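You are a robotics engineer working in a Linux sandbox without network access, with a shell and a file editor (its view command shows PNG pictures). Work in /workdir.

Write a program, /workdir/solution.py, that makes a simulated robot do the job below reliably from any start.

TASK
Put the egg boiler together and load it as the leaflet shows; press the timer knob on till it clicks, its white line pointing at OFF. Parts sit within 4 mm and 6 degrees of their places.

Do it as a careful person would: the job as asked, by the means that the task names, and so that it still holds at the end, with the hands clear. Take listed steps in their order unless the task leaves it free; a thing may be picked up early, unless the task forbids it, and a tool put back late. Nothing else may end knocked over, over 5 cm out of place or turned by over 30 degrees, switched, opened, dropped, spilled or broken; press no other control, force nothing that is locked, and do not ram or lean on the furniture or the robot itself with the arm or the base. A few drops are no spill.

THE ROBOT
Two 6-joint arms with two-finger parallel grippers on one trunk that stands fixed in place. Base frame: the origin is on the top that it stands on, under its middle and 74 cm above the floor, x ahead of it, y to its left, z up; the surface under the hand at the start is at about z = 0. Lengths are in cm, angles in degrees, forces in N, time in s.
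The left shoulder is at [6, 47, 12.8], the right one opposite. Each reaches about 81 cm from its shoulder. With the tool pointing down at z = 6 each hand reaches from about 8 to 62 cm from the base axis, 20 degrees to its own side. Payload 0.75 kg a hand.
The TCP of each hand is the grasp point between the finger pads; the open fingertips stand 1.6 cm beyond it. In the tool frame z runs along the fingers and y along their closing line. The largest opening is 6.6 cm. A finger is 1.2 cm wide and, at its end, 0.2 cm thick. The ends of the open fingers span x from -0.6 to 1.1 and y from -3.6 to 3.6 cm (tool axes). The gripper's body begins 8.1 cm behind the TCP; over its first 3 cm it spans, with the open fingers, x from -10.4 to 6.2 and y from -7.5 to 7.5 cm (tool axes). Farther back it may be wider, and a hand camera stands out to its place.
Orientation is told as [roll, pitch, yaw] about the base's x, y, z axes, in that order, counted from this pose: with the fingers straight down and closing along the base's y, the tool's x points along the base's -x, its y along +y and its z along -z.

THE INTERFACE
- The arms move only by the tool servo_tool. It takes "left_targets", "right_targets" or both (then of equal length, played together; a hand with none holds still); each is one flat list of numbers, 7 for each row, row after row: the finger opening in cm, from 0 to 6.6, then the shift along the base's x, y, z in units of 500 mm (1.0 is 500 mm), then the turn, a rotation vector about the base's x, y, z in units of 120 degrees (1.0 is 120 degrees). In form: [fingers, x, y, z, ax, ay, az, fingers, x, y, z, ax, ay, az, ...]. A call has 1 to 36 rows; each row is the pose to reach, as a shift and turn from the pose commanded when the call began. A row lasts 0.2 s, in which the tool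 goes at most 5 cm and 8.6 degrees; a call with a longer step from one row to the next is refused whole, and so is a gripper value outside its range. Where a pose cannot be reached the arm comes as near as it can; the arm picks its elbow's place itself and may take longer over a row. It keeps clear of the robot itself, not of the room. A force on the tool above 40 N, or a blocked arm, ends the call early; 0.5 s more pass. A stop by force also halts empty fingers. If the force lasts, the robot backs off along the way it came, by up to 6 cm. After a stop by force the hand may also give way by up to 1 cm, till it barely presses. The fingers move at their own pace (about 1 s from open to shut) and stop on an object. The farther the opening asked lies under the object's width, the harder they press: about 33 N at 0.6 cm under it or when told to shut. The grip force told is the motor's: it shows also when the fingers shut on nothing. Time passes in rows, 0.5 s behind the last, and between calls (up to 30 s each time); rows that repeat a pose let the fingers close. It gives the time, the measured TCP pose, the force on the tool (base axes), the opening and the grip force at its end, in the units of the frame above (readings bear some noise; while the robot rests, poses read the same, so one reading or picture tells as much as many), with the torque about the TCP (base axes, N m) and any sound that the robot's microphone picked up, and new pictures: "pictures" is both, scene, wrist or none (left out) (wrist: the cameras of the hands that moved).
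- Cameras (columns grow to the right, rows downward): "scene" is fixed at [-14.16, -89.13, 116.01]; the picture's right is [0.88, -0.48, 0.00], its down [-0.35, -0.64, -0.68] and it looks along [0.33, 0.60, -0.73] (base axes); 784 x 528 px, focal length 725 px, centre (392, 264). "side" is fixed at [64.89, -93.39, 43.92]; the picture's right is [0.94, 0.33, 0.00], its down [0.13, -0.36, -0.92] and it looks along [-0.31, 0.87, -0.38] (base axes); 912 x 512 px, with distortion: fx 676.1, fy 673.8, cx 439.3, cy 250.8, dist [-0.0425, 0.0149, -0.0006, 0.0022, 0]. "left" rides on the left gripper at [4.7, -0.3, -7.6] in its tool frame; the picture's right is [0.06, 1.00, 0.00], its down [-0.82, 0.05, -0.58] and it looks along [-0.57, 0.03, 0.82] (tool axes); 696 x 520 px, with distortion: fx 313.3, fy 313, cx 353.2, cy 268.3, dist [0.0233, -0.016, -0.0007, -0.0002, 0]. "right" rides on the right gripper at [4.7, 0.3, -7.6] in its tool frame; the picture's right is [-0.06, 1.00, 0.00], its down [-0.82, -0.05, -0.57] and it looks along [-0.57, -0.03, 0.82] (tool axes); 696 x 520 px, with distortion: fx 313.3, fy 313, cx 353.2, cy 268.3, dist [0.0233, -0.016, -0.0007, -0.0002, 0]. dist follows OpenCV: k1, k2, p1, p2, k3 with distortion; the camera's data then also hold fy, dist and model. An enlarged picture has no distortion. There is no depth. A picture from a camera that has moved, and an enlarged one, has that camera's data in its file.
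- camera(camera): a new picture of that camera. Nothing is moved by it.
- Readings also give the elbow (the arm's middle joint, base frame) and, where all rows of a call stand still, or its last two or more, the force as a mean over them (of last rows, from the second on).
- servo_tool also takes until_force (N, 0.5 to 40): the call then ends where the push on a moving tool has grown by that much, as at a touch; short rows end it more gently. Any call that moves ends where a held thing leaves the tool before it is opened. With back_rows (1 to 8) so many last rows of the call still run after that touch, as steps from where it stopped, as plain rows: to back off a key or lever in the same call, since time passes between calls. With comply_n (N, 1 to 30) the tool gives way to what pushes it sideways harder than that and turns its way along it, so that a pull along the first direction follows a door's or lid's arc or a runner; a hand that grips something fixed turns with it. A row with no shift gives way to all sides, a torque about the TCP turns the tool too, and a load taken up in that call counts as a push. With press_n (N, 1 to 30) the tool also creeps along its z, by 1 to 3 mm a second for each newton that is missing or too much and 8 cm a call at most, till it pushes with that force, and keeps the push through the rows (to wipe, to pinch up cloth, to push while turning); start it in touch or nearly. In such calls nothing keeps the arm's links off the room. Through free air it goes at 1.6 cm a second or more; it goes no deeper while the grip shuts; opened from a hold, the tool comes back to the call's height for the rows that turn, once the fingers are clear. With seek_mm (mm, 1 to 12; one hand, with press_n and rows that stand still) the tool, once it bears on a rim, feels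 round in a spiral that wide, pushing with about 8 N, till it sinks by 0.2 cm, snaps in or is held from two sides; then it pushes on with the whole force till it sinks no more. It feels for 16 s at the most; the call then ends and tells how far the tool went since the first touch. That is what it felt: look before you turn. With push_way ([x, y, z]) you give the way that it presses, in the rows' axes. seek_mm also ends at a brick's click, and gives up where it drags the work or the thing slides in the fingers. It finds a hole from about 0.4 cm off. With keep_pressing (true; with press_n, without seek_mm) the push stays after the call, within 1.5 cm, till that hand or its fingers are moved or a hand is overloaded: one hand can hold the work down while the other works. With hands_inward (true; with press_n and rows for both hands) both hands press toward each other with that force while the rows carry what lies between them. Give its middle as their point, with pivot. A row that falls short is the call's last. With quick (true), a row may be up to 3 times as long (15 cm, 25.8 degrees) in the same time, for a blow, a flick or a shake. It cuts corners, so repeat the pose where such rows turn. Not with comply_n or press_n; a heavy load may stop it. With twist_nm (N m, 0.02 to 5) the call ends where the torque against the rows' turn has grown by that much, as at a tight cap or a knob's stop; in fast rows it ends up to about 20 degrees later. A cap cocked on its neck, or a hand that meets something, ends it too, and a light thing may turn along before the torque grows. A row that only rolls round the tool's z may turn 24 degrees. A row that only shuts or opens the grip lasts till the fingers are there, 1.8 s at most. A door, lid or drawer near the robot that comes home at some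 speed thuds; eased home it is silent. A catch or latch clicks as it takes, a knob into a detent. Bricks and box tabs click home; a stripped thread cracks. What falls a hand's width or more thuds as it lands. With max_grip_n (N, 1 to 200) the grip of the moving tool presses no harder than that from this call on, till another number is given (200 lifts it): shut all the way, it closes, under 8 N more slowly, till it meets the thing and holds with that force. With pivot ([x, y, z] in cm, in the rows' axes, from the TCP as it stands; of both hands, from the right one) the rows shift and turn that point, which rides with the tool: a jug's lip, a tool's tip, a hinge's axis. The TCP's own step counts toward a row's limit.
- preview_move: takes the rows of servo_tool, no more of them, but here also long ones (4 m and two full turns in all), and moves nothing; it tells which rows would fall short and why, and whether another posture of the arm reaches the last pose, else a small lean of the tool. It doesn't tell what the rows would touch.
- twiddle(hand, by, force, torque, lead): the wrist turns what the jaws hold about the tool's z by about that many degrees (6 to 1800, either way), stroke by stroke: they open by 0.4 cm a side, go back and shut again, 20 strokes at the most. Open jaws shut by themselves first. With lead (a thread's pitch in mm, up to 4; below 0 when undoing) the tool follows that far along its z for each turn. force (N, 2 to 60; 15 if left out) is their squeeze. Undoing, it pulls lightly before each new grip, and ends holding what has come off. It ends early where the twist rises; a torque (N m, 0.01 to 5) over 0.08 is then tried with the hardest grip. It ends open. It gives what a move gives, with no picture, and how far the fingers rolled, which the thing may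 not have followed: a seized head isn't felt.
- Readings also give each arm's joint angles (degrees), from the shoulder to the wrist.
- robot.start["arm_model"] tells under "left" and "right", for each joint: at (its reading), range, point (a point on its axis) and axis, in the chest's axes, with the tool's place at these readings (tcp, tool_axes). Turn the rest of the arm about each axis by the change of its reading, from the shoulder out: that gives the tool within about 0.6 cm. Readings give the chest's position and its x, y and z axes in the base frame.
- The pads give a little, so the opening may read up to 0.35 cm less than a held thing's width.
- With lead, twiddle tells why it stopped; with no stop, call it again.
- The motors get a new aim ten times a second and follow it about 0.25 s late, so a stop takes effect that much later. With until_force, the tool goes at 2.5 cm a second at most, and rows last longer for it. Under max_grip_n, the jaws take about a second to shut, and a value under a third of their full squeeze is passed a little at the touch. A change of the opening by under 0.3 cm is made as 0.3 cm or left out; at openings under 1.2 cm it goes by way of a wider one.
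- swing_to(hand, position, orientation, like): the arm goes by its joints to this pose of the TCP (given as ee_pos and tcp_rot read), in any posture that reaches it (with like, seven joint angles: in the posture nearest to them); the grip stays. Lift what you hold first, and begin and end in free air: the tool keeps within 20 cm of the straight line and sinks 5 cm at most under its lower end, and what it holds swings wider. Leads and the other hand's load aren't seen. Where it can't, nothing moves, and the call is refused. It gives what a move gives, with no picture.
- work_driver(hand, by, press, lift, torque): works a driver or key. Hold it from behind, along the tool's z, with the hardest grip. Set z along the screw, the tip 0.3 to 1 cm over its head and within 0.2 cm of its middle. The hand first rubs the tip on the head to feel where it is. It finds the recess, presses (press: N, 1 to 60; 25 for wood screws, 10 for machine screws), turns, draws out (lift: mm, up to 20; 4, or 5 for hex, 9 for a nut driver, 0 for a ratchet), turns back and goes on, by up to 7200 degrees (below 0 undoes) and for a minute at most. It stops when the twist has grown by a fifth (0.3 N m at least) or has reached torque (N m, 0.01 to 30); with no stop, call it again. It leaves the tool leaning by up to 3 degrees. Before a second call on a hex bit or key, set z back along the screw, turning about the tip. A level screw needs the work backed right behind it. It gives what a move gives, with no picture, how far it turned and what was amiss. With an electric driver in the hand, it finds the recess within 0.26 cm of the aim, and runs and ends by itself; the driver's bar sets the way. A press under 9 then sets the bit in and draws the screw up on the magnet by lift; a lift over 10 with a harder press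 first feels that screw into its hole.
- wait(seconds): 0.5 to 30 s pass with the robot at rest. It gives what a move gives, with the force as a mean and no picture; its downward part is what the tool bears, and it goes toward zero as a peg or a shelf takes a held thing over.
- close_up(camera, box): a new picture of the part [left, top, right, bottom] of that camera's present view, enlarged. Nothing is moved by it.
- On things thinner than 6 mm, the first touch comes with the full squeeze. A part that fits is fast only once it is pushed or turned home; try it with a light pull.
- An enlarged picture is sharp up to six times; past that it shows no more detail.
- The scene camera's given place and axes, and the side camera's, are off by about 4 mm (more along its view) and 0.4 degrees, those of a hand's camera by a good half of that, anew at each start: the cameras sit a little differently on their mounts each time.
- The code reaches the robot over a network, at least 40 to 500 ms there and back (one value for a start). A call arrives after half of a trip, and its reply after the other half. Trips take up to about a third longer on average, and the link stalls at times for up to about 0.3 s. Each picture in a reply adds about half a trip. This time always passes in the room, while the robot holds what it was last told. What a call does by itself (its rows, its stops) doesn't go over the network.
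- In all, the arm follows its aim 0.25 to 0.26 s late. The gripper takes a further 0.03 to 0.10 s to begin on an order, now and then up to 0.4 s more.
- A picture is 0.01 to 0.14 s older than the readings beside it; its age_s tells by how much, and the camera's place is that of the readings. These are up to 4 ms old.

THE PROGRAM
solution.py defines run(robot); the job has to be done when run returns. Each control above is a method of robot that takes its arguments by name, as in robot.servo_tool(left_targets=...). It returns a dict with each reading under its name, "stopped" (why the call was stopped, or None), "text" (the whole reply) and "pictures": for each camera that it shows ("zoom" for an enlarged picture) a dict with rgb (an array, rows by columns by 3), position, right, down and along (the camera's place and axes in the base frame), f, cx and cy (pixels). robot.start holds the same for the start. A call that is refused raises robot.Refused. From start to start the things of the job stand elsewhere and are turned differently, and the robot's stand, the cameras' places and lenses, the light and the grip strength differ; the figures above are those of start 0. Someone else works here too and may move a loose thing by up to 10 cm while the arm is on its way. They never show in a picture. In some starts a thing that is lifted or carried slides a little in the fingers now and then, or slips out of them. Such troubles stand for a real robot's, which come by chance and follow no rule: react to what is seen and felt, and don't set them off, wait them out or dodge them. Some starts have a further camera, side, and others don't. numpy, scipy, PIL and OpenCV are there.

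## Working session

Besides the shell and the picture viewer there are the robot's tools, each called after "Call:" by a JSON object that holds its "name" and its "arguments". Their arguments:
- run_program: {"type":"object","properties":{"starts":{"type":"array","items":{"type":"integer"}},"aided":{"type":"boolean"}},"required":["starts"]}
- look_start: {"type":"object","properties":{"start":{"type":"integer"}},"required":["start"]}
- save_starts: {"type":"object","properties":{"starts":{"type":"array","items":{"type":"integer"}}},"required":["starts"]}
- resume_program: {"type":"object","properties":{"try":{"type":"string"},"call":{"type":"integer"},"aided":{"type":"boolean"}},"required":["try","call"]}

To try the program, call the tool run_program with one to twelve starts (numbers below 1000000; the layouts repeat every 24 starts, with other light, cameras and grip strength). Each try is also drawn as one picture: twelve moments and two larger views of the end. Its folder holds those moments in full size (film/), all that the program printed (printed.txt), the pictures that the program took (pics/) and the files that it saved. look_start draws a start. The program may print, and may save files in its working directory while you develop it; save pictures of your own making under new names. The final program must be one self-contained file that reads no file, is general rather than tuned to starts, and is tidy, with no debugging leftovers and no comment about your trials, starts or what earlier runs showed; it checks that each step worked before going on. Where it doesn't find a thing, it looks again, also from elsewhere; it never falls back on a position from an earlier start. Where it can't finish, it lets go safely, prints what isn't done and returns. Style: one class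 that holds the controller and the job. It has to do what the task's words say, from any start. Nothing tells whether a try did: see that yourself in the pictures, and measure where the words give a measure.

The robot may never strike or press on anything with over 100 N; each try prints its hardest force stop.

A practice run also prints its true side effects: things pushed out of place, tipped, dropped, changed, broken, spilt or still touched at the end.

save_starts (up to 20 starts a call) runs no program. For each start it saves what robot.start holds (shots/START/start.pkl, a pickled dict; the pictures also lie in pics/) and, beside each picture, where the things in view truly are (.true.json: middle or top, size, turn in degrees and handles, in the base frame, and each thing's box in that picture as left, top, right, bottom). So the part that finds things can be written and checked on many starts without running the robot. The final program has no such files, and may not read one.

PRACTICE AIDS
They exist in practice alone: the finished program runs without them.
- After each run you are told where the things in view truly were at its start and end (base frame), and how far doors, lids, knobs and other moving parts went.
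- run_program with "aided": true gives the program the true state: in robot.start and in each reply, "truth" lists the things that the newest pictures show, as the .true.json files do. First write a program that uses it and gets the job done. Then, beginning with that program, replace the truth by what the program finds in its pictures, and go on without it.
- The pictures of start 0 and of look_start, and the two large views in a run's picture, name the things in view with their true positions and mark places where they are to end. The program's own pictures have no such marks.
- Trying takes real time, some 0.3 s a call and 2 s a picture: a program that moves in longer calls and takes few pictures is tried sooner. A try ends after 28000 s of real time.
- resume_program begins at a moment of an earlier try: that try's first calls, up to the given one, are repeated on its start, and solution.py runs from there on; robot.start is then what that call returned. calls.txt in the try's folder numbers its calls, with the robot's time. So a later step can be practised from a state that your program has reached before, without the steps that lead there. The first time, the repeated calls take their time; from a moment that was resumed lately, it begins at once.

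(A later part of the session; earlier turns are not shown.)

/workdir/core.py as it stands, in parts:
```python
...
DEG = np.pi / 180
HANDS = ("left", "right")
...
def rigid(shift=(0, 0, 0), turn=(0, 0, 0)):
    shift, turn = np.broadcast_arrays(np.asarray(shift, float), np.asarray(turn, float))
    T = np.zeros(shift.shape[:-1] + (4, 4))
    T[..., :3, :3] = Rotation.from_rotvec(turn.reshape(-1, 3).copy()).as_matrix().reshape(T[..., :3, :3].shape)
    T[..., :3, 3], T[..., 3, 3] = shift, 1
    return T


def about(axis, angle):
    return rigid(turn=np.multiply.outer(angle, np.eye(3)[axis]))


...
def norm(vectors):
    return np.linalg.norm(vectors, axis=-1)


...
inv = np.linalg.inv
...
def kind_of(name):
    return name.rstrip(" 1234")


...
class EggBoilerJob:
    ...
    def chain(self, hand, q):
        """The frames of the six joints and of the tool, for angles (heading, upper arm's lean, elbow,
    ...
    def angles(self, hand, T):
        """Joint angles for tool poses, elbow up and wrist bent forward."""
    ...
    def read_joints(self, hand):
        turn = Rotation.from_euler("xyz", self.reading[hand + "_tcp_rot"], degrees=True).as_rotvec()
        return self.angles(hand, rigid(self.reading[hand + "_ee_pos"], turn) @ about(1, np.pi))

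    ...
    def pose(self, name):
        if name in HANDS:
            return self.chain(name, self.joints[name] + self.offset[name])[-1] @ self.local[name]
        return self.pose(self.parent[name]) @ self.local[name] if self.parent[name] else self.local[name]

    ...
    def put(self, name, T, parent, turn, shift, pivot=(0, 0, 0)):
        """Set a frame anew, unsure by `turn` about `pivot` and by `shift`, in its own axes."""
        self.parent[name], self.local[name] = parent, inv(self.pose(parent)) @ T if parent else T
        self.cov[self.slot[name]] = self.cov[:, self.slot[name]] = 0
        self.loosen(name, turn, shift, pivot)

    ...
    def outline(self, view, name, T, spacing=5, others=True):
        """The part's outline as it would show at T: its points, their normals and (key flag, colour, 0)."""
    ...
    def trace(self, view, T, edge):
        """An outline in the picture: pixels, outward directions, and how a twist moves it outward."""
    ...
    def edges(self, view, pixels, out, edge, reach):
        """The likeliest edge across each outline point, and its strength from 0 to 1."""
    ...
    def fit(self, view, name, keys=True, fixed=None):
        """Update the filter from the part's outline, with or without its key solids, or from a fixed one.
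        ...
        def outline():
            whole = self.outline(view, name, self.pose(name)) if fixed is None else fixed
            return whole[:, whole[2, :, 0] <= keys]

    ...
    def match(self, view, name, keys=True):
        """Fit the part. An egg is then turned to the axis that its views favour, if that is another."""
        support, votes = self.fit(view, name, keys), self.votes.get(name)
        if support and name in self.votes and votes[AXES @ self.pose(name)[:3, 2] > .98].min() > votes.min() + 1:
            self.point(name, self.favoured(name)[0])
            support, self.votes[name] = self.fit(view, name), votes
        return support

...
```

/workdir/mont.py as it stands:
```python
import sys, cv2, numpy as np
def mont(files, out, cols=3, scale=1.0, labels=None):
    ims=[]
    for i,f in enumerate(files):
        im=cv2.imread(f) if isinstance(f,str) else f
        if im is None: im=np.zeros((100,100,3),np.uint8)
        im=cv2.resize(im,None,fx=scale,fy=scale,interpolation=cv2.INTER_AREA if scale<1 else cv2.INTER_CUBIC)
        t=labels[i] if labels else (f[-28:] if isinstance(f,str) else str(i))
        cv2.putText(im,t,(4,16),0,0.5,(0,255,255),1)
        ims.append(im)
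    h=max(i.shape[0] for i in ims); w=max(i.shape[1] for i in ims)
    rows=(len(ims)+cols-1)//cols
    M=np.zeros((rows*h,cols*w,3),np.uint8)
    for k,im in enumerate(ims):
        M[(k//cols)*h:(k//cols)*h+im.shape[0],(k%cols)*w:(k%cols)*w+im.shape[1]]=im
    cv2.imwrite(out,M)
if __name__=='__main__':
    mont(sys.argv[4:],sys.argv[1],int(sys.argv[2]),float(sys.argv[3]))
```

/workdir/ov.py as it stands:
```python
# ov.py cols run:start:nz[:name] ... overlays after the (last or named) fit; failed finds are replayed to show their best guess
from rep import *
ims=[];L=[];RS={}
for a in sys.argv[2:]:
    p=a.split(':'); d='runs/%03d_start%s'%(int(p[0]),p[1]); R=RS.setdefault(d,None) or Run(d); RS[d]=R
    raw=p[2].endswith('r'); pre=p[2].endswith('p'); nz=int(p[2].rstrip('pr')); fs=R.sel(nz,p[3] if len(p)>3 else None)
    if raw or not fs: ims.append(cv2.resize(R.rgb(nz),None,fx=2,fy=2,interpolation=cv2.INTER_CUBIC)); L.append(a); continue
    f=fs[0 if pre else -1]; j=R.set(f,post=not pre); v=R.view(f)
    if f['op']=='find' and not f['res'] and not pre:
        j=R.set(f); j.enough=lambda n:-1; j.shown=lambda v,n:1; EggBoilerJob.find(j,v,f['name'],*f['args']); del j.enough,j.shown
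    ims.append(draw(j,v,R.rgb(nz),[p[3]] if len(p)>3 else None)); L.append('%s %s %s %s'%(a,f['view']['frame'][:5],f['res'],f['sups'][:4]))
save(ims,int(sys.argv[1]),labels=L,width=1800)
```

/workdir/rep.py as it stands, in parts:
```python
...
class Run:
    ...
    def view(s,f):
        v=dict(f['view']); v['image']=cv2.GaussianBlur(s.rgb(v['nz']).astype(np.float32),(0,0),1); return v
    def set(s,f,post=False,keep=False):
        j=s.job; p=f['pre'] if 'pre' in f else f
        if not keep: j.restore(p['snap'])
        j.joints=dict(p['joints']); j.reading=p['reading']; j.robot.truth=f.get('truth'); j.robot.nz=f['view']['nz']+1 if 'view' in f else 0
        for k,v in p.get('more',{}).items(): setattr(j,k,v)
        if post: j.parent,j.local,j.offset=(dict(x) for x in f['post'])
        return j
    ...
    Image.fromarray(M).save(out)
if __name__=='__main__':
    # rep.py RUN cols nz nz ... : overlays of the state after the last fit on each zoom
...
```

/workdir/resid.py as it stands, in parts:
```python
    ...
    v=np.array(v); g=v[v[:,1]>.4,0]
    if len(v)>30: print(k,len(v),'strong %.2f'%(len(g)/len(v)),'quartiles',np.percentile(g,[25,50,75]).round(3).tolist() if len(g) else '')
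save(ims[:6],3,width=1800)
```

View /workdir/view/a.png

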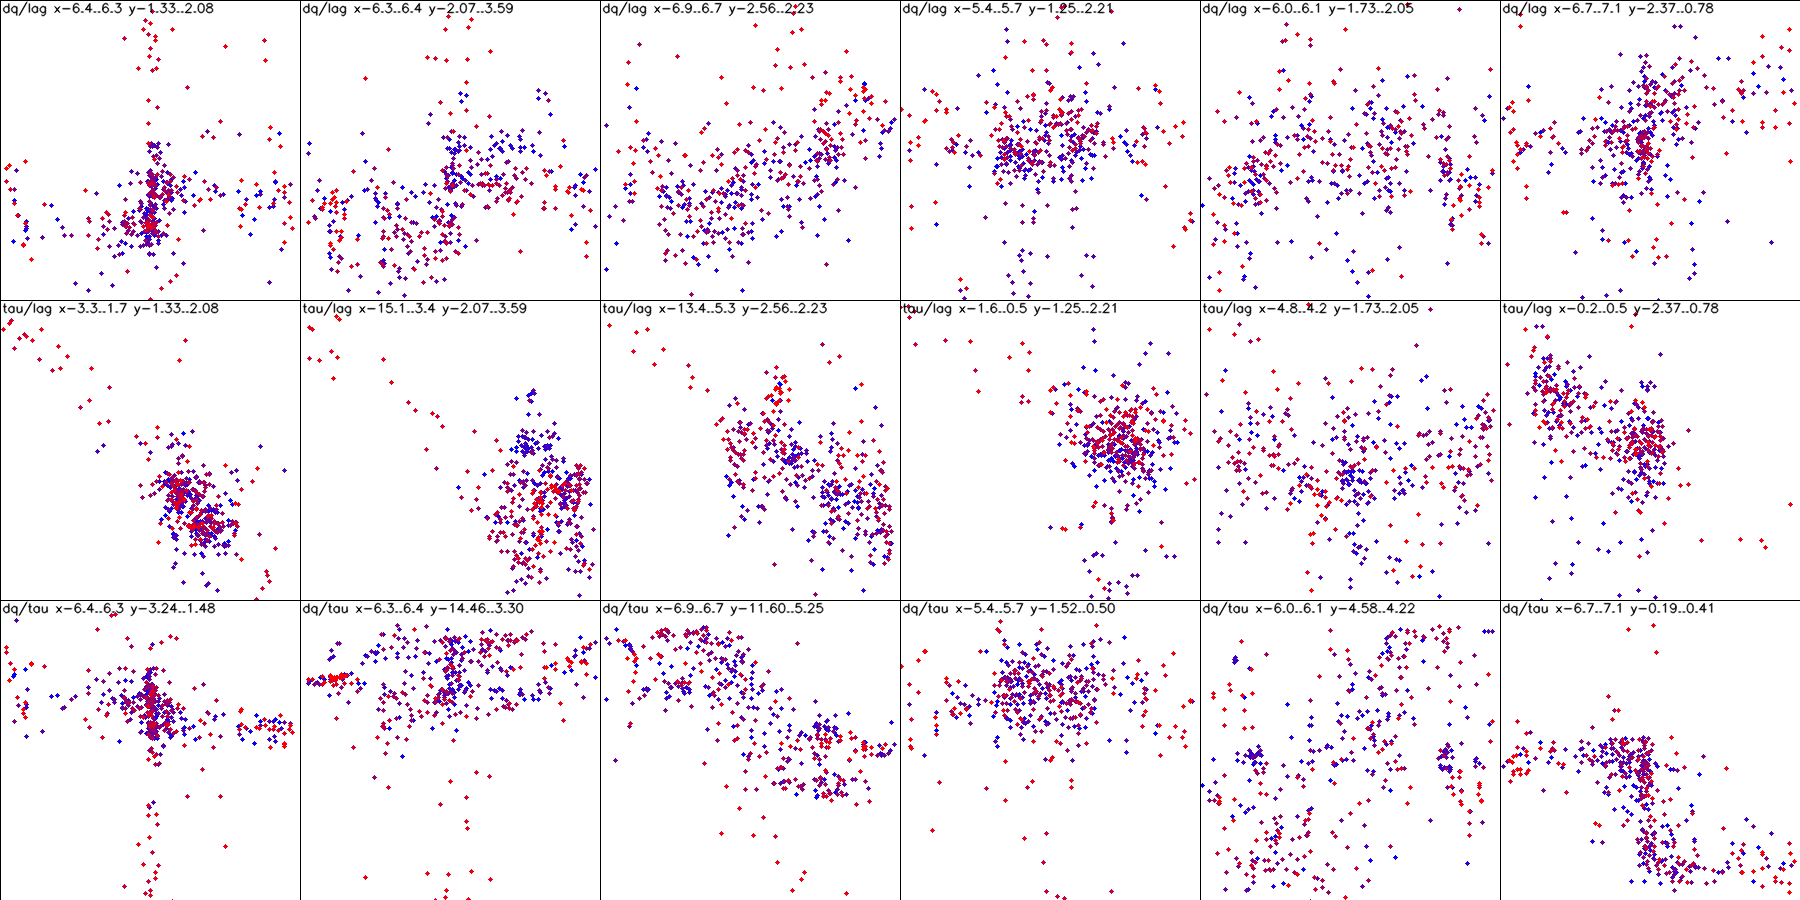

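```bash
cd /workdir; python3 - <<'E'
import re
for l in open('runs/014_start12/printed.txt'):
    m=re.match(r'\[(\d+) z\d+\] (glide|MOVE|fingers|  placed|  in hand)',l)
    if not m or not 101<=int(m[1])<=486: continue
    n=int(m[1])
    if m[2]=='MOVE' or (m[2]=='glide' and ('0.6)' in l) and (n<216 or 298<n<420)) or (m[2]=='  placed' and 'TRUE' in l and n>200 and 'egg' in l and n<420 and 'DONE' not in l): print(l.strip()[:165])
E
```

```text
[101 z47] MOVE dish
[117 z52] glide (0.2, 2, 0.6) [1.73 0.37] left [0.04 0.14 0.68] [ 0.59 -0.31  0.12] F [6.4, 9.5, -3.7]
[124 z54] glide (0.1, 5, 0.6) [0.39 0.17 0.2  0.13 0.16] left [-0.04 -0.15 -0.25] [-0.43  0.32 -0.04] F [-8.1, -12.2, -2.6]
[125 z54] glide (0.1, 1, 0.6) [0.51] left [ 0.07 -0.05 -0.04] [-0.47  0.13 -0.1 ] F [4.9, 10.8, 4.6]
[132 z56] glide (0.08, 5, 0.6) [0.12 0.14 0.12 0.11 0.16] left [-0.04  0.12 -0.09] [ 0.19 -0.28 -0.  ] F [-9.1, -15.1, 1.4]
[137 z58] MOVE egg rack
[151 z63] glide (0.2, 2, 0.6) [0.7  0.45] left [ 0.01 -0.03  0.51] [-0.38 -0.51 -0.34] F [9.0, -14.5, 1.5]
[155 z65] glide (0.1, 5, 0.6) [0.38 0.28 0.08] left [-0.08 -0.01 -0.04] [ 0.01 -0.07 -0.28] F [-11.2, 14.6, -3.9]
[156 z65] glide (0.1, 1, 0.6) [0.58] left [ 0.08  0.2  -0.74] [0.58 0.8  0.15] F [6.5, -11.9, 9.9]
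[159 z67] glide (0.2, 2, 0.6) [0.38 0.2 ] left [ 0.09 -0.09  0.2 ] [-0.44 -0.12  0.15] F [-9.6, 12.0, -3.9]
[166 z69] glide (0.1, 5, 0.6) [0.21 0.13 0.26 0.22 0.11] left [ 0.09 -0.05  0.11] [-0.02 -0.4  -0.32] F [-7.9, 14.3, -3.8]
[167 z69] glide (0.1, 1, 0.6) [0.51] left [-0.    0.04 -0.02] [ 0.04  0.29 -0.2 ] F [10.1, -14.4, 6.6]
[174 z71] glide (0.08, 5, 0.6) [0.13 0.09 0.14 0.08 0.12] left [-0.06 -0.01 -0.1 ] [ 0.06  0.03 -0.22] F [2.9, -3.2, 6.6]
[179 z73] MOVE egg 1
[196 z78] glide (0.2, 2, 0.6) [1.24 0.52] left [ 0.01 -0.    0.09] [-0.25 -0.3  -0.03] F [-2.5, 5.0, -3.9]
[203 z80] glide (0.1, 5, 0.6) [0.3  0.14 0.13 0.31 0.25] left [-0.02  0.04 -0.33] [ 0.28 -0.06 -0.29] F [-12.5, 17.2, -5.2]
[204 z80] glide (0.1, 1, 0.6) [0.72] left [-0.19  0.06 -0.17] [ 0.22  0.61 -0.16] F [8.0, -12.8, 2.3]
[210 z82] glide (0.08, 5, 0.6) [0.29 0.11 0.17 0.12 0.06] left [ 0.   -0.05  0.05] [ 0.02 -0.03  0.04] F [-2.6, 2.6, 1.2]
[215 z84]   placed: egg 1 in base [-3.04  3.1   9.26] turn [-1.6   1.52] misfit 0.42 TRUE [-3.    3.09  9.2 ] tilt 3 yaw -11.0
[215 z84] MOVE egg 2
[235 z91]   placed: egg 1 in base [-3.04  3.09  9.25] turn [-1.66  1.7 ] misfit 0.43 TRUE [-3.    3.09  9.2 ] tilt 3 yaw -11.0
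[235 z91] MOVE egg 2
[257 z98]   placed: egg 1 in base [-3.04  3.08  9.27] turn [-1.86  1.19] misfit 0.40 TRUE [-3.    3.09  9.2 ] tilt 3 yaw -11.0
[257 z98] MOVE egg 2
[276 z105]   placed: egg 1 in base [-3.04  3.08  9.27] turn [-1.73  1.41] misfit 0.38 TRUE [-3.    3.09  9.2 ] tilt 3 yaw -11.0
[276 z105] MOVE egg 2
[298 z112]   placed: egg 1 in base [-3.03  3.08  9.28] turn [-1.67  1.48] misfit 0.37 TRUE [-3.    3.09  9.2 ] tilt 3 yaw -11.0
[298 z112] MOVE egg 2
[314 z117] glide (0.2, 2, 0.6) [0.94 0.59] left [ 0.1  -0.15  0.47] [-0.8  -0.23 -0.29] F [1.2, -2.2, -6.1]
[321 z119] glide (0.1, 5, 0.6) [0.36 0.49 0.14 0.36 0.16] left [-0.03 -0.02 -0.01] [ 0.02 -0.13  0.03] F [-9.1, 18.2, -3.1]
[322 z119] glide (0.1, 1, 0.6) [0.55] left [0.01 0.02 0.11] [-0.1   0.35  0.18] F [4.2, -7.2, 4.5]
[324 z121] glide (0.08, 5, 0.6) [0.07] left [0.02 0.04 0.12] [-0.11  0.7   0.44] F [4.2, -7.2, 4.5]
[329 z123]   placed: egg 1 in base [-3.13  3.05  9.27] turn [-1.87  1.39] misfit 0.39 TRUE [-3.1  3.   9.2] tilt 2 yaw -11.0
[329 z123]   placed: egg 2 in base [3.13 3.02 9.24] turn [0.53 0.76] misfit 0.26 TRUE [3.12 3.06 9.2 ] tilt 1 yaw 58.0
[329 z123] MOVE egg 4
[343 z128] glide (0.2, 2, 0.6) [0.9 0.6] left [ 0.03 -0.06  0.01] [-0.08  0.02  0.5 ] F [15.3, -17.1, 1.1]
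[345 z130] glide (0.1, 5, 0.6) [0.08] left [-0.01 -0.08  0.05] [-0.02 -0.21  0.66] F [15.3, -17.1, 1.1]
[346 z130] glide (0.1, 1, 0.6) [0.53] left [-0.03 -0.01 -0.1 ] [ 0.2  -0.02  0.25] F [12.7, -14.3, 2.1]
[348 z132] glide (0.08, 5, 0.6) [0.08] left [-0.04 -0.01 -0.13] [ 0.2   0.04 -0.03] F [12.7, -14.3, 2.1]
[353 z134]   placed: egg 1 in base [-3.    3.19  9.37] turn [-0.51 -1.12] misfit 0.30 TRUE [-3.1  3.   9.2] tilt 2 yaw -11.0
[353 z134]   placed: egg 2 in base [3.22 3.15 9.31] turn [0.68 1.88] misfit 0.33 TRUE [3.12 3.06 9.2 ] tilt 2 yaw 59.0
[353 z134]   placed: egg 4 in base [-3.11 -3.13  9.41] turn [-7.03 -6.11] misfit 1.56 TRUE [-3.24 -3.31  9.2 ] tilt 11 yaw -153.0
[353 z134] MOVE egg 4
[370 z139] glide (0.2, 2, 0.6) [0.89 0.08] left [ 0.05  0.02 -0.14] [0.2  0.27 0.43] F [13.0, -14.9, 0.8]
[372 z141] glide (0.1, 5, 0.6) [0.09] left [ 0.04  0.06 -0.11] [-0.2  -0.2   0.57] F [13.0, -14.9, 0.8]
[373 z141] glide (0.1, 1, 0.6) [0.61] left [ 0.03 -0.05 -0.12] [0.16 0.4  0.2 ] F [13.6, -15.0, 0.4]
[380 z143] glide (0.08, 5, 0.6) [0.17 0.24 0.34 0.19 0.1 ] left [-0.1  -0.    0.14] [ 0.09 -0.03 -0.01] F [9.4, -10.8, 1.7]
[385 z145]   placed: egg 1 in base [-3.11  3.03  9.27] turn [-1.89  1.52] misfit 0.41 TRUE [-3.1  3.   9.2] tilt 2 yaw -9.0
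[385 z145]   placed: egg 2 in base [3.16 3.12 9.19] turn [0.7  2.16] misfit 0.39 TRUE [3.12 3.16 9.1 ] tilt 1 yaw 61.0
[385 z145]   placed: egg 4 in base [-3.02 -3.22  9.27] turn [ 0.42 -1.92] misfit 0.40 TRUE [-3.04 -3.22  9.2 ] tilt 2 yaw 80.0
[385 z145] MOVE egg 3
[400 z150] glide (0.2, 2, 0.6) [1.03 0.52] left [ 0.14 -0.22  0.49] [-0.93 -0.54  0.06] F [1.7, -1.2, -5.2]
[406 z152] glide (0.1, 5, 0.6) [0.37 0.15 0.24 0.22 0.1 ] left [ 0.02  0.09 -0.08] [0.38 0.34 0.07] F [1.6, -2.8, 3.1]
[407 z152] glide (0.1, 1, 0.6) [0.6] left [0.11 0.01 0.  ] [ 0.28 -0.08  0.16] F [1.2, -2.1, 4.1]
[414 z154] glide (0.08, 5, 0.6) [0.09 0.1  0.14 0.11 0.17] left [-0.1   0.06  0.15] [-0.    0.09  0.04] F [-3.3, 4.0, -5.1]
[419 z156]   placed: egg 1 in base [-2.93  3.38  9.52] turn [0.06 2.53] misfit 1.01 TRUE [-3.2  3.1  9.2] tilt 2 yaw -9.0
[419 z156]   placed: egg 2 in base [3.25 3.44 9.43] turn [1.18 1.42] misfit 0.93 TRUE [3.02 3.17 9.1 ] tilt 0 yaw 61.0
[419 z156]   placed: egg 3 in base [ 3.19 -3.09  9.23] turn [0.13 0.94] misfit 0.44 TRUE [ 3.2  -2.96  9.2 ] tilt 2 yaw -28.0
[419 z156]   placed: egg 4 in base [-3.06 -3.17  9.3 ] turn [-1.63 -0.55] misfit 0.41 TRUE [-3.03 -3.12  9.2 ] tilt 2 yaw 81.0
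[419 z156] MOVE egg 2
[454 z167] MOVE ring
[486 z178] MOVE cup rack
```

```bash
cd /workdir; export OMP_NUM_THREADS=1; python3 - <<'E'
from rep import *
R=Run('runs/014_start12'); j=R.job
print([k for k in R.calls[4][2]], R.calls[4][0])
last=None; d=[]
for i,(k,kw,r) in enumerate(R.calls):
    if k=='servo_tool':
        h='left' if 'left_targets' in kw else 'right'
        if last and last[0]!=h: d.append((norm(np.array(r[last[0]+'_ee_pos'])-last[1]),last[2]))
        last=(h,np.array(r[h+'_ee_pos']),len(kw[h+'_targets'])//7)
print('creep after a call',np.array(d)[:40,0])
def show(a,b,h):
    prev=None
    for i,(k,kw,r) in enumerate(R.calls[:b]):
        if k=='servo_tool':
            j.reading=r; q=j.read_joints(h)
            if i>=a-1 and h+'_targets' in kw:
                x=np.array(kw[h+'_targets']).reshape(-1,7); C=j.chain(h,prev)[-1]; P=rigid(turn=x[-1,4:]*120*DEG)@C; P[:3,3]=C[:3,3]+x[-1,1:4]*50
                print(i+1,len(x),'cmd',x[-1,1:4]*50,'got',np.array(r[h+'_ee_pos'])-C[:3,3],'dq cmd',np.degrees(j.angles(h,P)-prev),'got',np.degrees(q-prev))
            prev=q
show(112,132,'right'); show(309,322,'left')
E
```

```text
['stopped', 'text', '0.98 times; it has an f, cx and cy of its own', 'truth', 'pictures', 'nz'] close_up
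creep after a call [0.05 0.04 0.05 0.06 0.06 0.09 0.08 0.04 0.04 0.06 0.04 0.04 0.04 0.05 0.05 0.04 0.05 0.06 0.03 0.06 0.06 0.04 0.05 0.05 0.06 0.05 0.05]
113 19 cmd [ 8.66 34.21  4.68] got [ 9.25 34.19  4.37] dq cmd [ 25.15  59.49 -96.96  -1.53  37.6  -19.35] got [ 24.34  59.93 -97.19  -0.79  36.99 -19.71]
116 9 cmd [-0.34 -0.44 -3.55] got [-0.25 -0.39 -4.07] dq cmd [  0.34  -2.67  11.71  -0.71 -10.13   0.69] got [ 0.22 -1.65 10.82 -0.56 -9.64  0.1 ]
117 5 cmd [-0.16 -0.12  0.69] got [-0.17 -0.13  0.  ] dq cmd [ 0.12 -0.83  0.2  -0.1   0.53  0.54] got [ 0.12 -0.3   0.55 -0.11  0.01  0.64]
120 5 cmd [0.08 0.07 0.45] got [0.19 0.04 0.48] dq cmd [ 0.13 -0.71  0.43 -0.45 -0.58  0.2 ] got [ 0.02 -0.72  0.4  -0.48 -0.63  0.17]
121 2 cmd [-0.18  0.26 -0.34] got [-0.26  0.    0.04] dq cmd [ 0.13  0.91 -1.02  0.45  0.52  0.  ] got [ 0.22  0.06 -0.18  0.03  0.57  0.42]
122 2 cmd [ 0.4  -0.06  0.12] got [0.08 0.13 0.35] dq cmd [-0.4   0.08 -0.38  0.   -0.   -0.47] got [-0.01  0.02 -0.72  0.02  0.38 -0.31]
123 2 cmd [-0.06 -0.24 -0.51] got [-0.08  0.02 -0.11] dq cmd [-0.07  0.09  0.83  0.   -0.31 -0.14] got [ 0.   -0.05  0.3   0.22 -0.27 -0.12]
124 2 cmd [0.37 0.22 0.33] got [0.17 0.11 0.13] dq cmd [-0.07  0.2  -0.99 -0.4   0.01 -0.01] got [-0.    0.05 -0.34 -0.26 -0.14  0.02]
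125 5 cmd [-0.28 -0.29 -1.29] got [-0.11 -0.1  -0.9 ] dq cmd [-0.05  0.36  1.83  0.44 -1.11 -0.  ] got [-0.02 -0.05  1.82  0.19 -1.69 -0.06]
128 2 cmd [ 0.17 -0.11 -0.09] got [-0.05 -0.11  0.  ] dq cmd [-0.08  0.09  0.   -0.37  0.    0.48] got [-0.   -0.03  0.05 -0.02  0.29  0.  ]
129 2 cmd [ 0.17  0.13 -0.01] got [0.12 0.14 0.01] dq cmd [-0.07  0.12 -0.19 -0.04 -0.37  0.04] got [ 0.01  0.03 -0.08 -0.13 -0.44  0.02]
130 2 cmd [-0.14 -0.08 -0.09] got [0.02 0.   0.  ] dq cmd [-0.08  0.14 -0.08  0.45  0.46  0.  ] got [-0.1   0.01 -0.02  0.22 -0.01  0.07]
131 2 cmd [ 0.09 -0.15 -0.1 ] got [-0.01 -0.21 -0.01] dq cmd [-0.    0.13 -0.04 -0.44  0.25 -0.48] got [-0.02  0.02 -0.03 -0.23  0.56  0.02]
132 2 cmd [-0.06  0.2  -0.09] got [0.03 0.03 0.  ] dq cmd [-0.    0.15 -0.09  0.45 -0.35 -0.06] got [-0.11  0.23 -0.41  0.28  0.3  -0.24]
310 20 cmd [  2.52 -36.67   5.52] got [  2.96 -36.63   5.26] dq cmd [ -44.62   56.49  -92.9    30.55   43.55 -117.94] got [ -44.64   60.55  -99.82   31.84   48.96 -116.22]
313 7 cmd [-0.1   0.23 -1.82] got [-0.16  0.03 -3.  ] dq cmd [ 0.24 -3.22  9.39 -0.61 -7.43 -2.79] got [-0.02 -1.85  9.16 -0.23 -7.73 -2.67]
314 5 cmd [-0.07  0.12  1.17] got [-0.16  0.26  0.68] dq cmd [ 0.1  -1.37  0.27 -0.36  0.26 -0.05] got [ 0.02 -0.95  0.4  -0.23  0.59 -0.33]
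317 2 cmd [ 0.22 -0.46  0.89] got [ 0.21 -0.58  1.09] dq cmd [ 0.09 -0.21 -1.23 -0.18 -0.3  -0.  ] got [ 0.06 -0.61 -0.86 -0.27 -0.93 -0.19]
318 5 cmd [-0.08  0.57 -1.33] got [-0.01  0.46 -0.5 ] dq cmd [0.   0.8  0.99 0.44 0.58 0.2 ] got [ 0.02 -0.09  1.13  0.46  0.17  0.09]
319 2 cmd [-0.07 -0.18 -0.02] got [-0.05  0.01  0.53] dq cmd [ 0.    0.41 -0.81 -0.43  0.33  0.1 ] got [ 0.01  0.06 -1.18 -0.21  1.19 -0.06]
320 5 cmd [-0.05  0.   -0.85] got [-0.03 -0.19 -0.44] dq cmd [ 0.    0.29  1.03 -0.12 -0.93  0.11] got [ 0.08 -0.14  1.02 -0.51 -1.45 -0.06]
321 2 cmd [-0.14 -0.21  0.06] got [ 0.06  0.12 -0.25] dq cmd [-0.35  0.44 -0.84  0.42  0.49  0.2 ] got [ 0.02  0.43 -0.3   0.23  0.5   0.32]
322 5 cmd [-0.11  0.14 -1.56] got [-0.04 -0.03 -1.22] dq cmd [-0.09  0.05  2.89  0.24 -2.36 -1.18] got [-0.21  0.    2.44  0.62 -2.37 -0.92]
```

```bash
cd /workdir; grep -E '^\[(34[1-9]|35[0-3]|41[7-9]) ' runs/014_start12/printed.txt | cut -c1-200 | sed 's/track //; s/in base //' | head -60
```

```text
[341 z128] right128 base True [0.63] err [ 0.36 -0.   -0.03] tilt 0.2/0 yaw 0.2
[341 z128] right128 egg rack True [0.71] err [0.32 0.08 0.03] tilt 0.3/0 yaw -0.1
[341 z128] right128 egg 4 True [0.76] err [0.37 0.04 0.02] tilt 1.8/2
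[341 z128]   in hand: shift [-0.05  0.    0.13] turn [-0.35  0.9   0.26] | egg 4 [-3.24 -3.   12.36] turn [-1.33  1.29] TRUE [-3.22 -3.01 12.3 ] tilt 2 yaw -154.0
[343 z128] glide (0.2, 2, 0.6) [0.9 0.6] left [ 0.03 -0.06  0.01] [-0.08  0.02  0.5 ] F [15.3, -17.1, 1.1]
[344 z129] left 129 base True [0.78] err [ 0.36  0.   -0.03] tilt 0.2/0 yaw 0.2
[344 z129] left 129 egg rack False [0.32, 0.49] err [0.32 0.08 0.03] tilt 0.3/0 yaw -0.1
[344 z129] left 129 egg 4 True [0.89] err [0.41 0.08 0.08] tilt 0.3/1
[345 z130] right130 base True [0.63] err [ 0.36  0.   -0.03] tilt 0.2/0 yaw 0.2
[345 z130] right130 egg rack True [0.67] err [0.32 0.08 0.03] tilt 0.3/0 yaw -0.1
[345 z130] right130 egg 4 True [0.71] err [0.41 0.06 0.03] tilt 0.3/1
[345 z130]   in hand: shift [-0.05  0.    0.12] turn [-0.2   0.87  0.45] | egg 4 [-3.1  -3.24 10.56] turn [-0.21 -0.02] TRUE [-3.04 -3.22 10.5 ] tilt 1 yaw -155.0
[345 z130] glide (0.1, 5, 0.6) [0.08] left [-0.01 -0.08  0.05] [-0.02 -0.21  0.66] F [15.3, -17.1, 1.1]
[346 z130] glide (0.1, 1, 0.6) [0.53] left [-0.03 -0.01 -0.1 ] [ 0.2  -0.02  0.25] F [12.7, -14.3, 2.1]
[347 z131] left 131 base True [0.84] err [ 0.36  0.   -0.03] tilt 0.2/0 yaw 0.2
[347 z131] left 131 egg rack False [0.3, 0.26] err [0.32 0.08 0.03] tilt 0.3/0 yaw -0.1
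[347 z131] left 131 egg 4 True [0.89] err [0.35 0.11 0.11] tilt 0.4/1
[348 z132] right132 base True [0.63] err [ 0.36  0.   -0.03] tilt 0.2/0 yaw 0.2
[348 z132] right132 egg rack True [0.65] err [0.32 0.08 0.03] tilt 0.3/0 yaw -0.1
[348 z132] right132 egg 4 True [0.85] err [0.34 0.09 0.05] tilt 0.4/1
[348 z132]   in hand: shift [-0.05  0.    0.13] turn [-0.32  0.84  0.21] | egg 4 [-3.13 -3.17  9.59] turn [ 0.02 -0.27] TRUE [-3.13 -3.11  9.5 ] tilt 1 yaw -155.0
[348 z132] glide (0.08, 5, 0.6) [0.08] left [-0.04 -0.01 -0.13] [ 0.2   0.04 -0.03] F [12.7, -14.3, 2.1]
[349 z132] fingers (5.4,) 5.38 0.2
[350 z132] glide (1, 2) [2.02 0.26] left [ 0.05  0.17 -0.38] [ 0.13  0.42 -0.19] F [-8.7, 10.6, -4.6]
[351 z132] travel left [34.04  6.61 29.32] q [-56.  33.  36.   2.  97.   2.] miss [-0.31  0.34 -0.54] 2.6s cpu 0.0
[352 z133] left 133 base True [0.77] err [ 0.36 -0.   -0.03] tilt 0.2/0 yaw 0.2
[352 z133] left 133 egg rack True [0.49, 0.65] err [0.16 0.25 0.57] tilt 2.3/0 yaw -0.9
[352 z133] left 133 egg 1 True [0.62] err [0.22 0.2  0.68] tilt 6.9/2
[352 z133] left 133 egg 2 True [0.92] err [0.24 0.28 0.44] tilt 1.6/2
[352 z133] left 133 egg 4 True [0.93] err [0.19 0.2  0.41] tilt 11.0/11
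[353 z134] right134 base True [0.65] err [ 0.36 -0.   -0.03] tilt 0.2/0 yaw 0.2
[353 z134] right134 egg rack True [0.27, 0.68] err [ 0.27 -0.09  0.14] tilt 0.2/0 yaw -0.1
[353 z134] right134 egg 1 True [0.86] err [ 0.32 -0.12  0.11] tilt 1.4/2
[353 z134] right134 egg 2 True [0.92] err [ 0.27 -0.08  0.1 ] tilt 2.0/2
[353 z134] right134 egg 4 True [0.91] err [ 0.22 -0.15  0.18] tilt 9.5/11
[353 z134]   placed: egg 1 [-3.    3.19  9.37] turn [-0.51 -1.12] misfit 0.30 TRUE [-3.1  3.   9.2] tilt 2 yaw -11.0
[353 z134]   placed: egg 2 [3.22 3.15 9.31] turn [0.68 1.88] misfit 0.33 TRUE [3.12 3.06 9.2 ] tilt 2 yaw 59.0
[353 z134]   placed: egg 4 [-3.11 -3.13  9.41] turn [-7.03 -6.11] misfit 1.56 TRUE [-3.24 -3.31  9.2 ] tilt 11 yaw -153.0
[353 z134] MOVE egg 4
[353 z134] ROUTE egg 4 left z [-0.03 -0.03 -1.  ] y [-0.72  0.7  -0.  ]  [40.82  3.45  9.38]
[417 z154] travel left [33.96  6.62 29.33] q [-55.  32.  37.  -1.  96.   3.] miss [-0.31  0.52 -0.73] 2.4s cpu 0.0
[418 z155] left 155 base True [0.76] err [ 0.36  0.04 -0.03] tilt 0.2/0 yaw 0.3
[418 z155] left 155 egg rack False [0.32, 0.51] err [0.24 0.18 0.03] tilt 0.3/0 yaw -0.0
[418 z155] left 155 egg 1 True [0.88] err [0.31 0.13 0.06] tilt 3.9/2
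[418 z155] left 155 egg 2 True [0.92] err [0.28 0.09 0.09] tilt 1.6/0
[418 z155] left 155 egg 3 True [0.93] err [0.3  0.24 0.16] tilt 1.9/2
[418 z155] left 155 egg 4 True [0.93] err [0.34 0.14 0.06] tilt 1.5/2
[419 z156] right156 base True [0.74] err [ 0.36  0.04 -0.03] tilt 0.2/0 yaw 0.3
[419 z156] right156 egg rack False [0.29, 0.59] err [0.24 0.18 0.04] tilt 0.3/0 yaw -0.0
[419 z156] right156 egg 1 True [0.48, 0.89] err [ 0.14 -0.21  0.31] tilt 2.4/2
[419 z156] right156 egg 2 True [0.58, 0.9] err [ 0.18 -0.23  0.32] tilt 1.7/0
[419 z156] right156 egg 3 True [0.7] err [0.34 0.19 0.  ] tilt 0.7/2
[419 z156] right156 egg 4 True [0.6] err [0.37 0.13 0.06] tilt 1.8/2
[419 z156]   placed: egg 1 [-2.93  3.38  9.52] turn [0.06 2.53] misfit 1.01 TRUE [-3.2  3.1  9.2] tilt 2 yaw -9.0
[419 z156]   placed: egg 2 [3.25 3.44 9.43] turn [1.18 1.42] misfit 0.93 TRUE [3.02 3.17 9.1 ] tilt 0 yaw 61.0
[419 z156]   placed: egg 3 [ 3.19 -3.09  9.23] turn [0.13 0.94] misfit 0.44 TRUE [ 3.2  -2.96  9.2 ] tilt 2 yaw -28.0
[419 z156]   placed: egg 4 [-3.06 -3.17  9.3 ] turn [-1.63 -0.55] misfit 0.41 TRUE [-3.03 -3.12  9.2 ] tilt 2 yaw 81.0
[419 z156] MOVE egg 2
[419 z156] ROUTE egg 2 right z [ 0.02  0.02 -1.  ] y [-0.79  0.62  0.  ]  [34.97 -3.53  9.42]
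```

```bash
cd /workdir; export OMP_NUM_THREADS=1; python3 replay.py track "egg" 14:12:155:156 -v | cut -c1-150; python3 replay.py track "egg rack" 14:12:70:170 | cut -c1-900; python3 ov.py 2 "14:12:129:egg rack" "14:12:133p" "14:12:155p" "14:12:156p"
```

```text
155 left  88>88 [0.88] err [0.31 0.13 0.06] tilt 4.0/2 egg 1 in base [-3.13  3.06  9.28] turn [-3.15  2.5 ]
155 left  92>92 [0.92] err [0.28 0.09 0.09] tilt 1.6/0 egg 2 in base [3.12 3.12 9.21] turn [-0.95  1.41]
155 left  93>94 [0.94] err [0.3  0.24 0.16] tilt 1.9/2 egg 3 in base [ 3.23 -3.15  9.39] turn [ 1.76 -0.58]
155 left  93>93 [0.93] err [0.34 0.14 0.06] tilt 1.5/2 egg 4 in base [-3.03 -3.19  9.29] turn [ 0.22 -1.31]
156 right 89>89 [0.44, 0.89] err [ 0.14 -0.21  0.31] tilt 2.4/2 egg 1 in base [-2.93  3.38  9.53] turn [0.1  2.54]
156 right 90>90 [0.59, 0.9] err [ 0.17 -0.23  0.32] tilt 1.8/0 egg 2 in base [3.25 3.44 9.43] turn [1.25 1.46]
156 right 70>69 [0.69] err [0.34 0.19 0.  ] tilt 0.7/2 egg 3 in base [ 3.2  -3.1   9.23] turn [-0.16  0.87]
156 right 60>60 [0.6] err [0.37 0.13 0.06] tilt 1.8/2 egg 4 in base [-3.06 -3.17  9.3 ] turn [-1.62 -0.56]
014_start12 88>88 92>92 93>94 93>93 89>89 90>90 70>69 60>60
014_start12 70>70 70>70 72>72 59>59 81>81 72>72 77>77 68>68 61>61 63>63 73>73 61>61 66>66 67>67 64>64 68>68 65>65 70>70 65>65 72>72 68>68 73>73 67>67 69>69 61>61 61>61 56>56 70>70 !48>!48@127 71>71 !49>!49@129 67>67 !26>!26@131 65>65 65>65 68>68 !60>!60@138 70>70 !53>!53@140 72>72 !30>!30@142 67>67 60>60 55>55 62>62 59>59 63>63 63>63 65>65 63>63 !51>!51@155 !59>!59@156 70>70 54>54 65>65 57>57 !56>!56@164 60>60 !51>!51@166 !56>!56@167
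```

View /workdir/view/a.png

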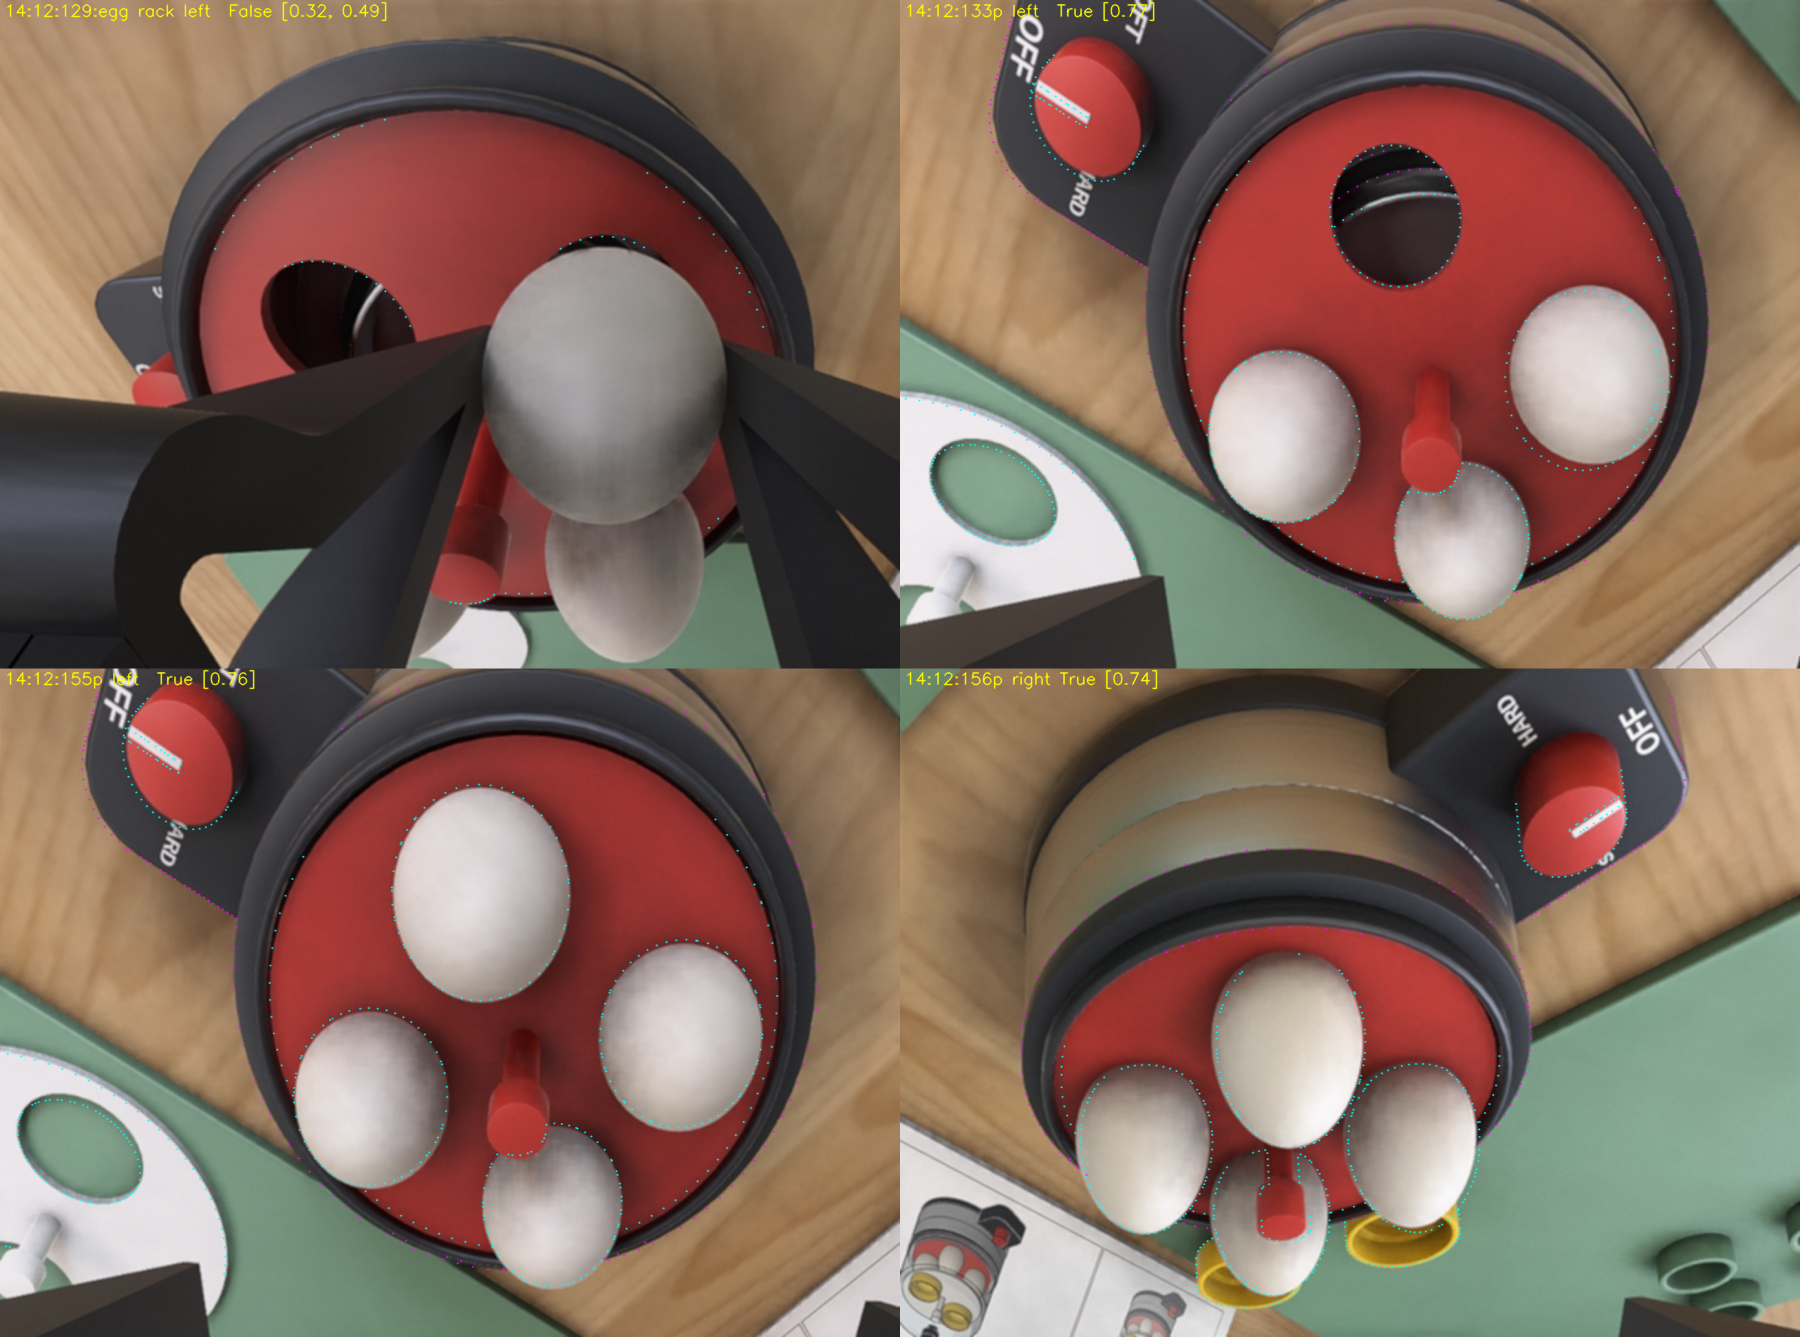

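```bash
cd /workdir; export OMP_NUM_THREADS=1; cat > res2.py <<'E'
from rep import *
import collections
def go(d,kind,z,lo,hi):
    R=Run(d); acc=collections.defaultdict(list); sups=[]
    for f in R.fits:
        n=f['name']
        if kind_of(n)!=kind or not lo<=f['view']['nz']<=hi: continue
        j=R.set(f); v=R.view(f)
        if j.parent[n] in HANDS: continue
        D=inv(j.pose('base'))@j.pose(n); D=rigid((*D[:2,3],z))@about(2,np.arctan2(D[1,0],D[0,0]))
        j.put(n,j.pose('base')@D,'base',(1e-4,1e-4,.02),(.15,.15,1e-3)); sups.append(round(float(j.fit(v,n) or 0),2)); T=j.pose(n)
        scale=v['f']/norm(T[:3,3]-j.pose(v['frame'])[:3,3])
        e=j.outline(v,n,T,4); px,out,sl=j.trace(v,T,e); tg,st=j.edges(v,px,out,e,max(4,.25*scale)); m=((tg-px)*out).sum(1)/norm(sl[:,3:])
        for p,mm,ss,key,nn in zip(e[0],m,st,e[2,:,0],e[1]):
            acc[(v['frame'][:1],'key' if key else round(float(norm(p[:2])),1),round(float(p[2]),1) if abs(nn[2])>.02 else 'side')].append((mm,ss))
    print(sups)
    for k,v in sorted(acc.items(),key=str):
        v=np.array(v); g=v[v[:,1]>.4,0]
        if len(v)>30: print(k,len(v),'strong %.2f'%(len(g)/len(v)),'quartiles',np.percentile(g,[25,50,75]).round(3).tolist() if len(g) else '')
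if __name__=='__main__':
    go('runs/014_start12','egg rack',7,72,167); go('runs/014_start12','cup rack',13,188,191)
E
python3 res2.py
```

```text
[0.53, 0.66, 0.26, 0.69, 0.34, 0.68, 0.5, 0.65, 0.57, 0.69, 0.59, 0.7, 0.57, 0.67, 0.57, 0.68, 0.58, 0.68, 0.66, 0.68, 0.71, 0.65, 0.62, 0.72, 0.59, 0.63, 0.44, 0.67, 0.41, 0.61, 0.44, 0.64, 0.5, 0.6, 0.35, 0.68, 0.41, 0.66, 0.33, 0.65, 0.54, 0.63, 0.58, 0.62, 0.54, 0.63, 0.55, 0.62, 0.56, 0.64, 0.66, 0.62, 0.63, 0.59, 0.59, 0.51, 0.65, 0.44]
('l', 'key', 'side') 46 strong 0.78 quartiles [-0.018, 0.004, 0.025]
('l', 'key', 0.0) 813 strong 0.87 quartiles [-0.033, -0.008, 0.006]
('l', 'key', 0.4) 895 strong 0.91 quartiles [-0.005, 0.008, 0.025]
('l', 0.8, 'side') 50 strong 1.00 quartiles [-0.024, -0.009, 0.012]
('l', 0.8, 3.9) 32 strong 1.00 quartiles [-0.016, -0.007, -0.004]
('l', 0.8, 5.2) 301 strong 0.98 quartiles [-0.008, 0.001, 0.016]
('l', 7.2, 'side') 114 strong 0.99 quartiles [0.033, 0.059, 0.083]
('l', 7.2, 0.0) 158 strong 0.96 quartiles [0.037, 0.09, 0.122]
('l', 7.2, 0.4) 913 strong 0.82 quartiles [0.063, 0.076, 0.1]
('r', 'key', 'side') 43 strong 0.81 quartiles [-0.002, 0.019, 0.052]
('r', 'key', 0.0) 957 strong 0.99 quartiles [-0.018, -0.001, 0.01]
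('r', 'key', 0.4) 1182 strong 0.97 quartiles [-0.011, 0.003, 0.019]
('r', 0.5, 'side') 229 strong 1.00 quartiles [-0.031, -0.008, 0.02]
('r', 0.8, 'side') 92 strong 0.87 quartiles [-0.026, -0.007, 0.012]
('r', 0.8, 3.9) 87 strong 0.99 quartiles [-0.031, -0.014, 0.008]
('r', 0.8, 5.2) 325 strong 1.00 quartiles [-0.006, 0.002, 0.009]
('r', 7.2, 'side') 111 strong 1.00 quartiles [0.055, 0.076, 0.118]
('r', 7.2, 0.0) 95 strong 0.98 quartiles [0.04, 0.072, 0.104]
('r', 7.2, 0.4) 876 strong 0.81 quartiles [0.053, 0.065, 0.085]
[0.63, 0.73, 0.79, 0.75]
('l', 'key', 0.0) 174 strong 1.00 quartiles [0.003, 0.009, 0.014]
('l', 'key', 0.4) 90 strong 1.00 quartiles [0.006, 0.011, 0.015]
('l', 7.2, 0.4) 181 strong 0.99 quartiles [0.01, 0.014, 0.028]
('r', 'key', 0.0) 61 strong 1.00 quartiles [-0.009, 0.008, 0.017]
('r', 'key', 0.4) 58 strong 1.00 quartiles [-0.009, 0.004, 0.016]
('r', 7.2, 0.4) 63 strong 1.00 quartiles [0.043, 0.05, 0.058]
```

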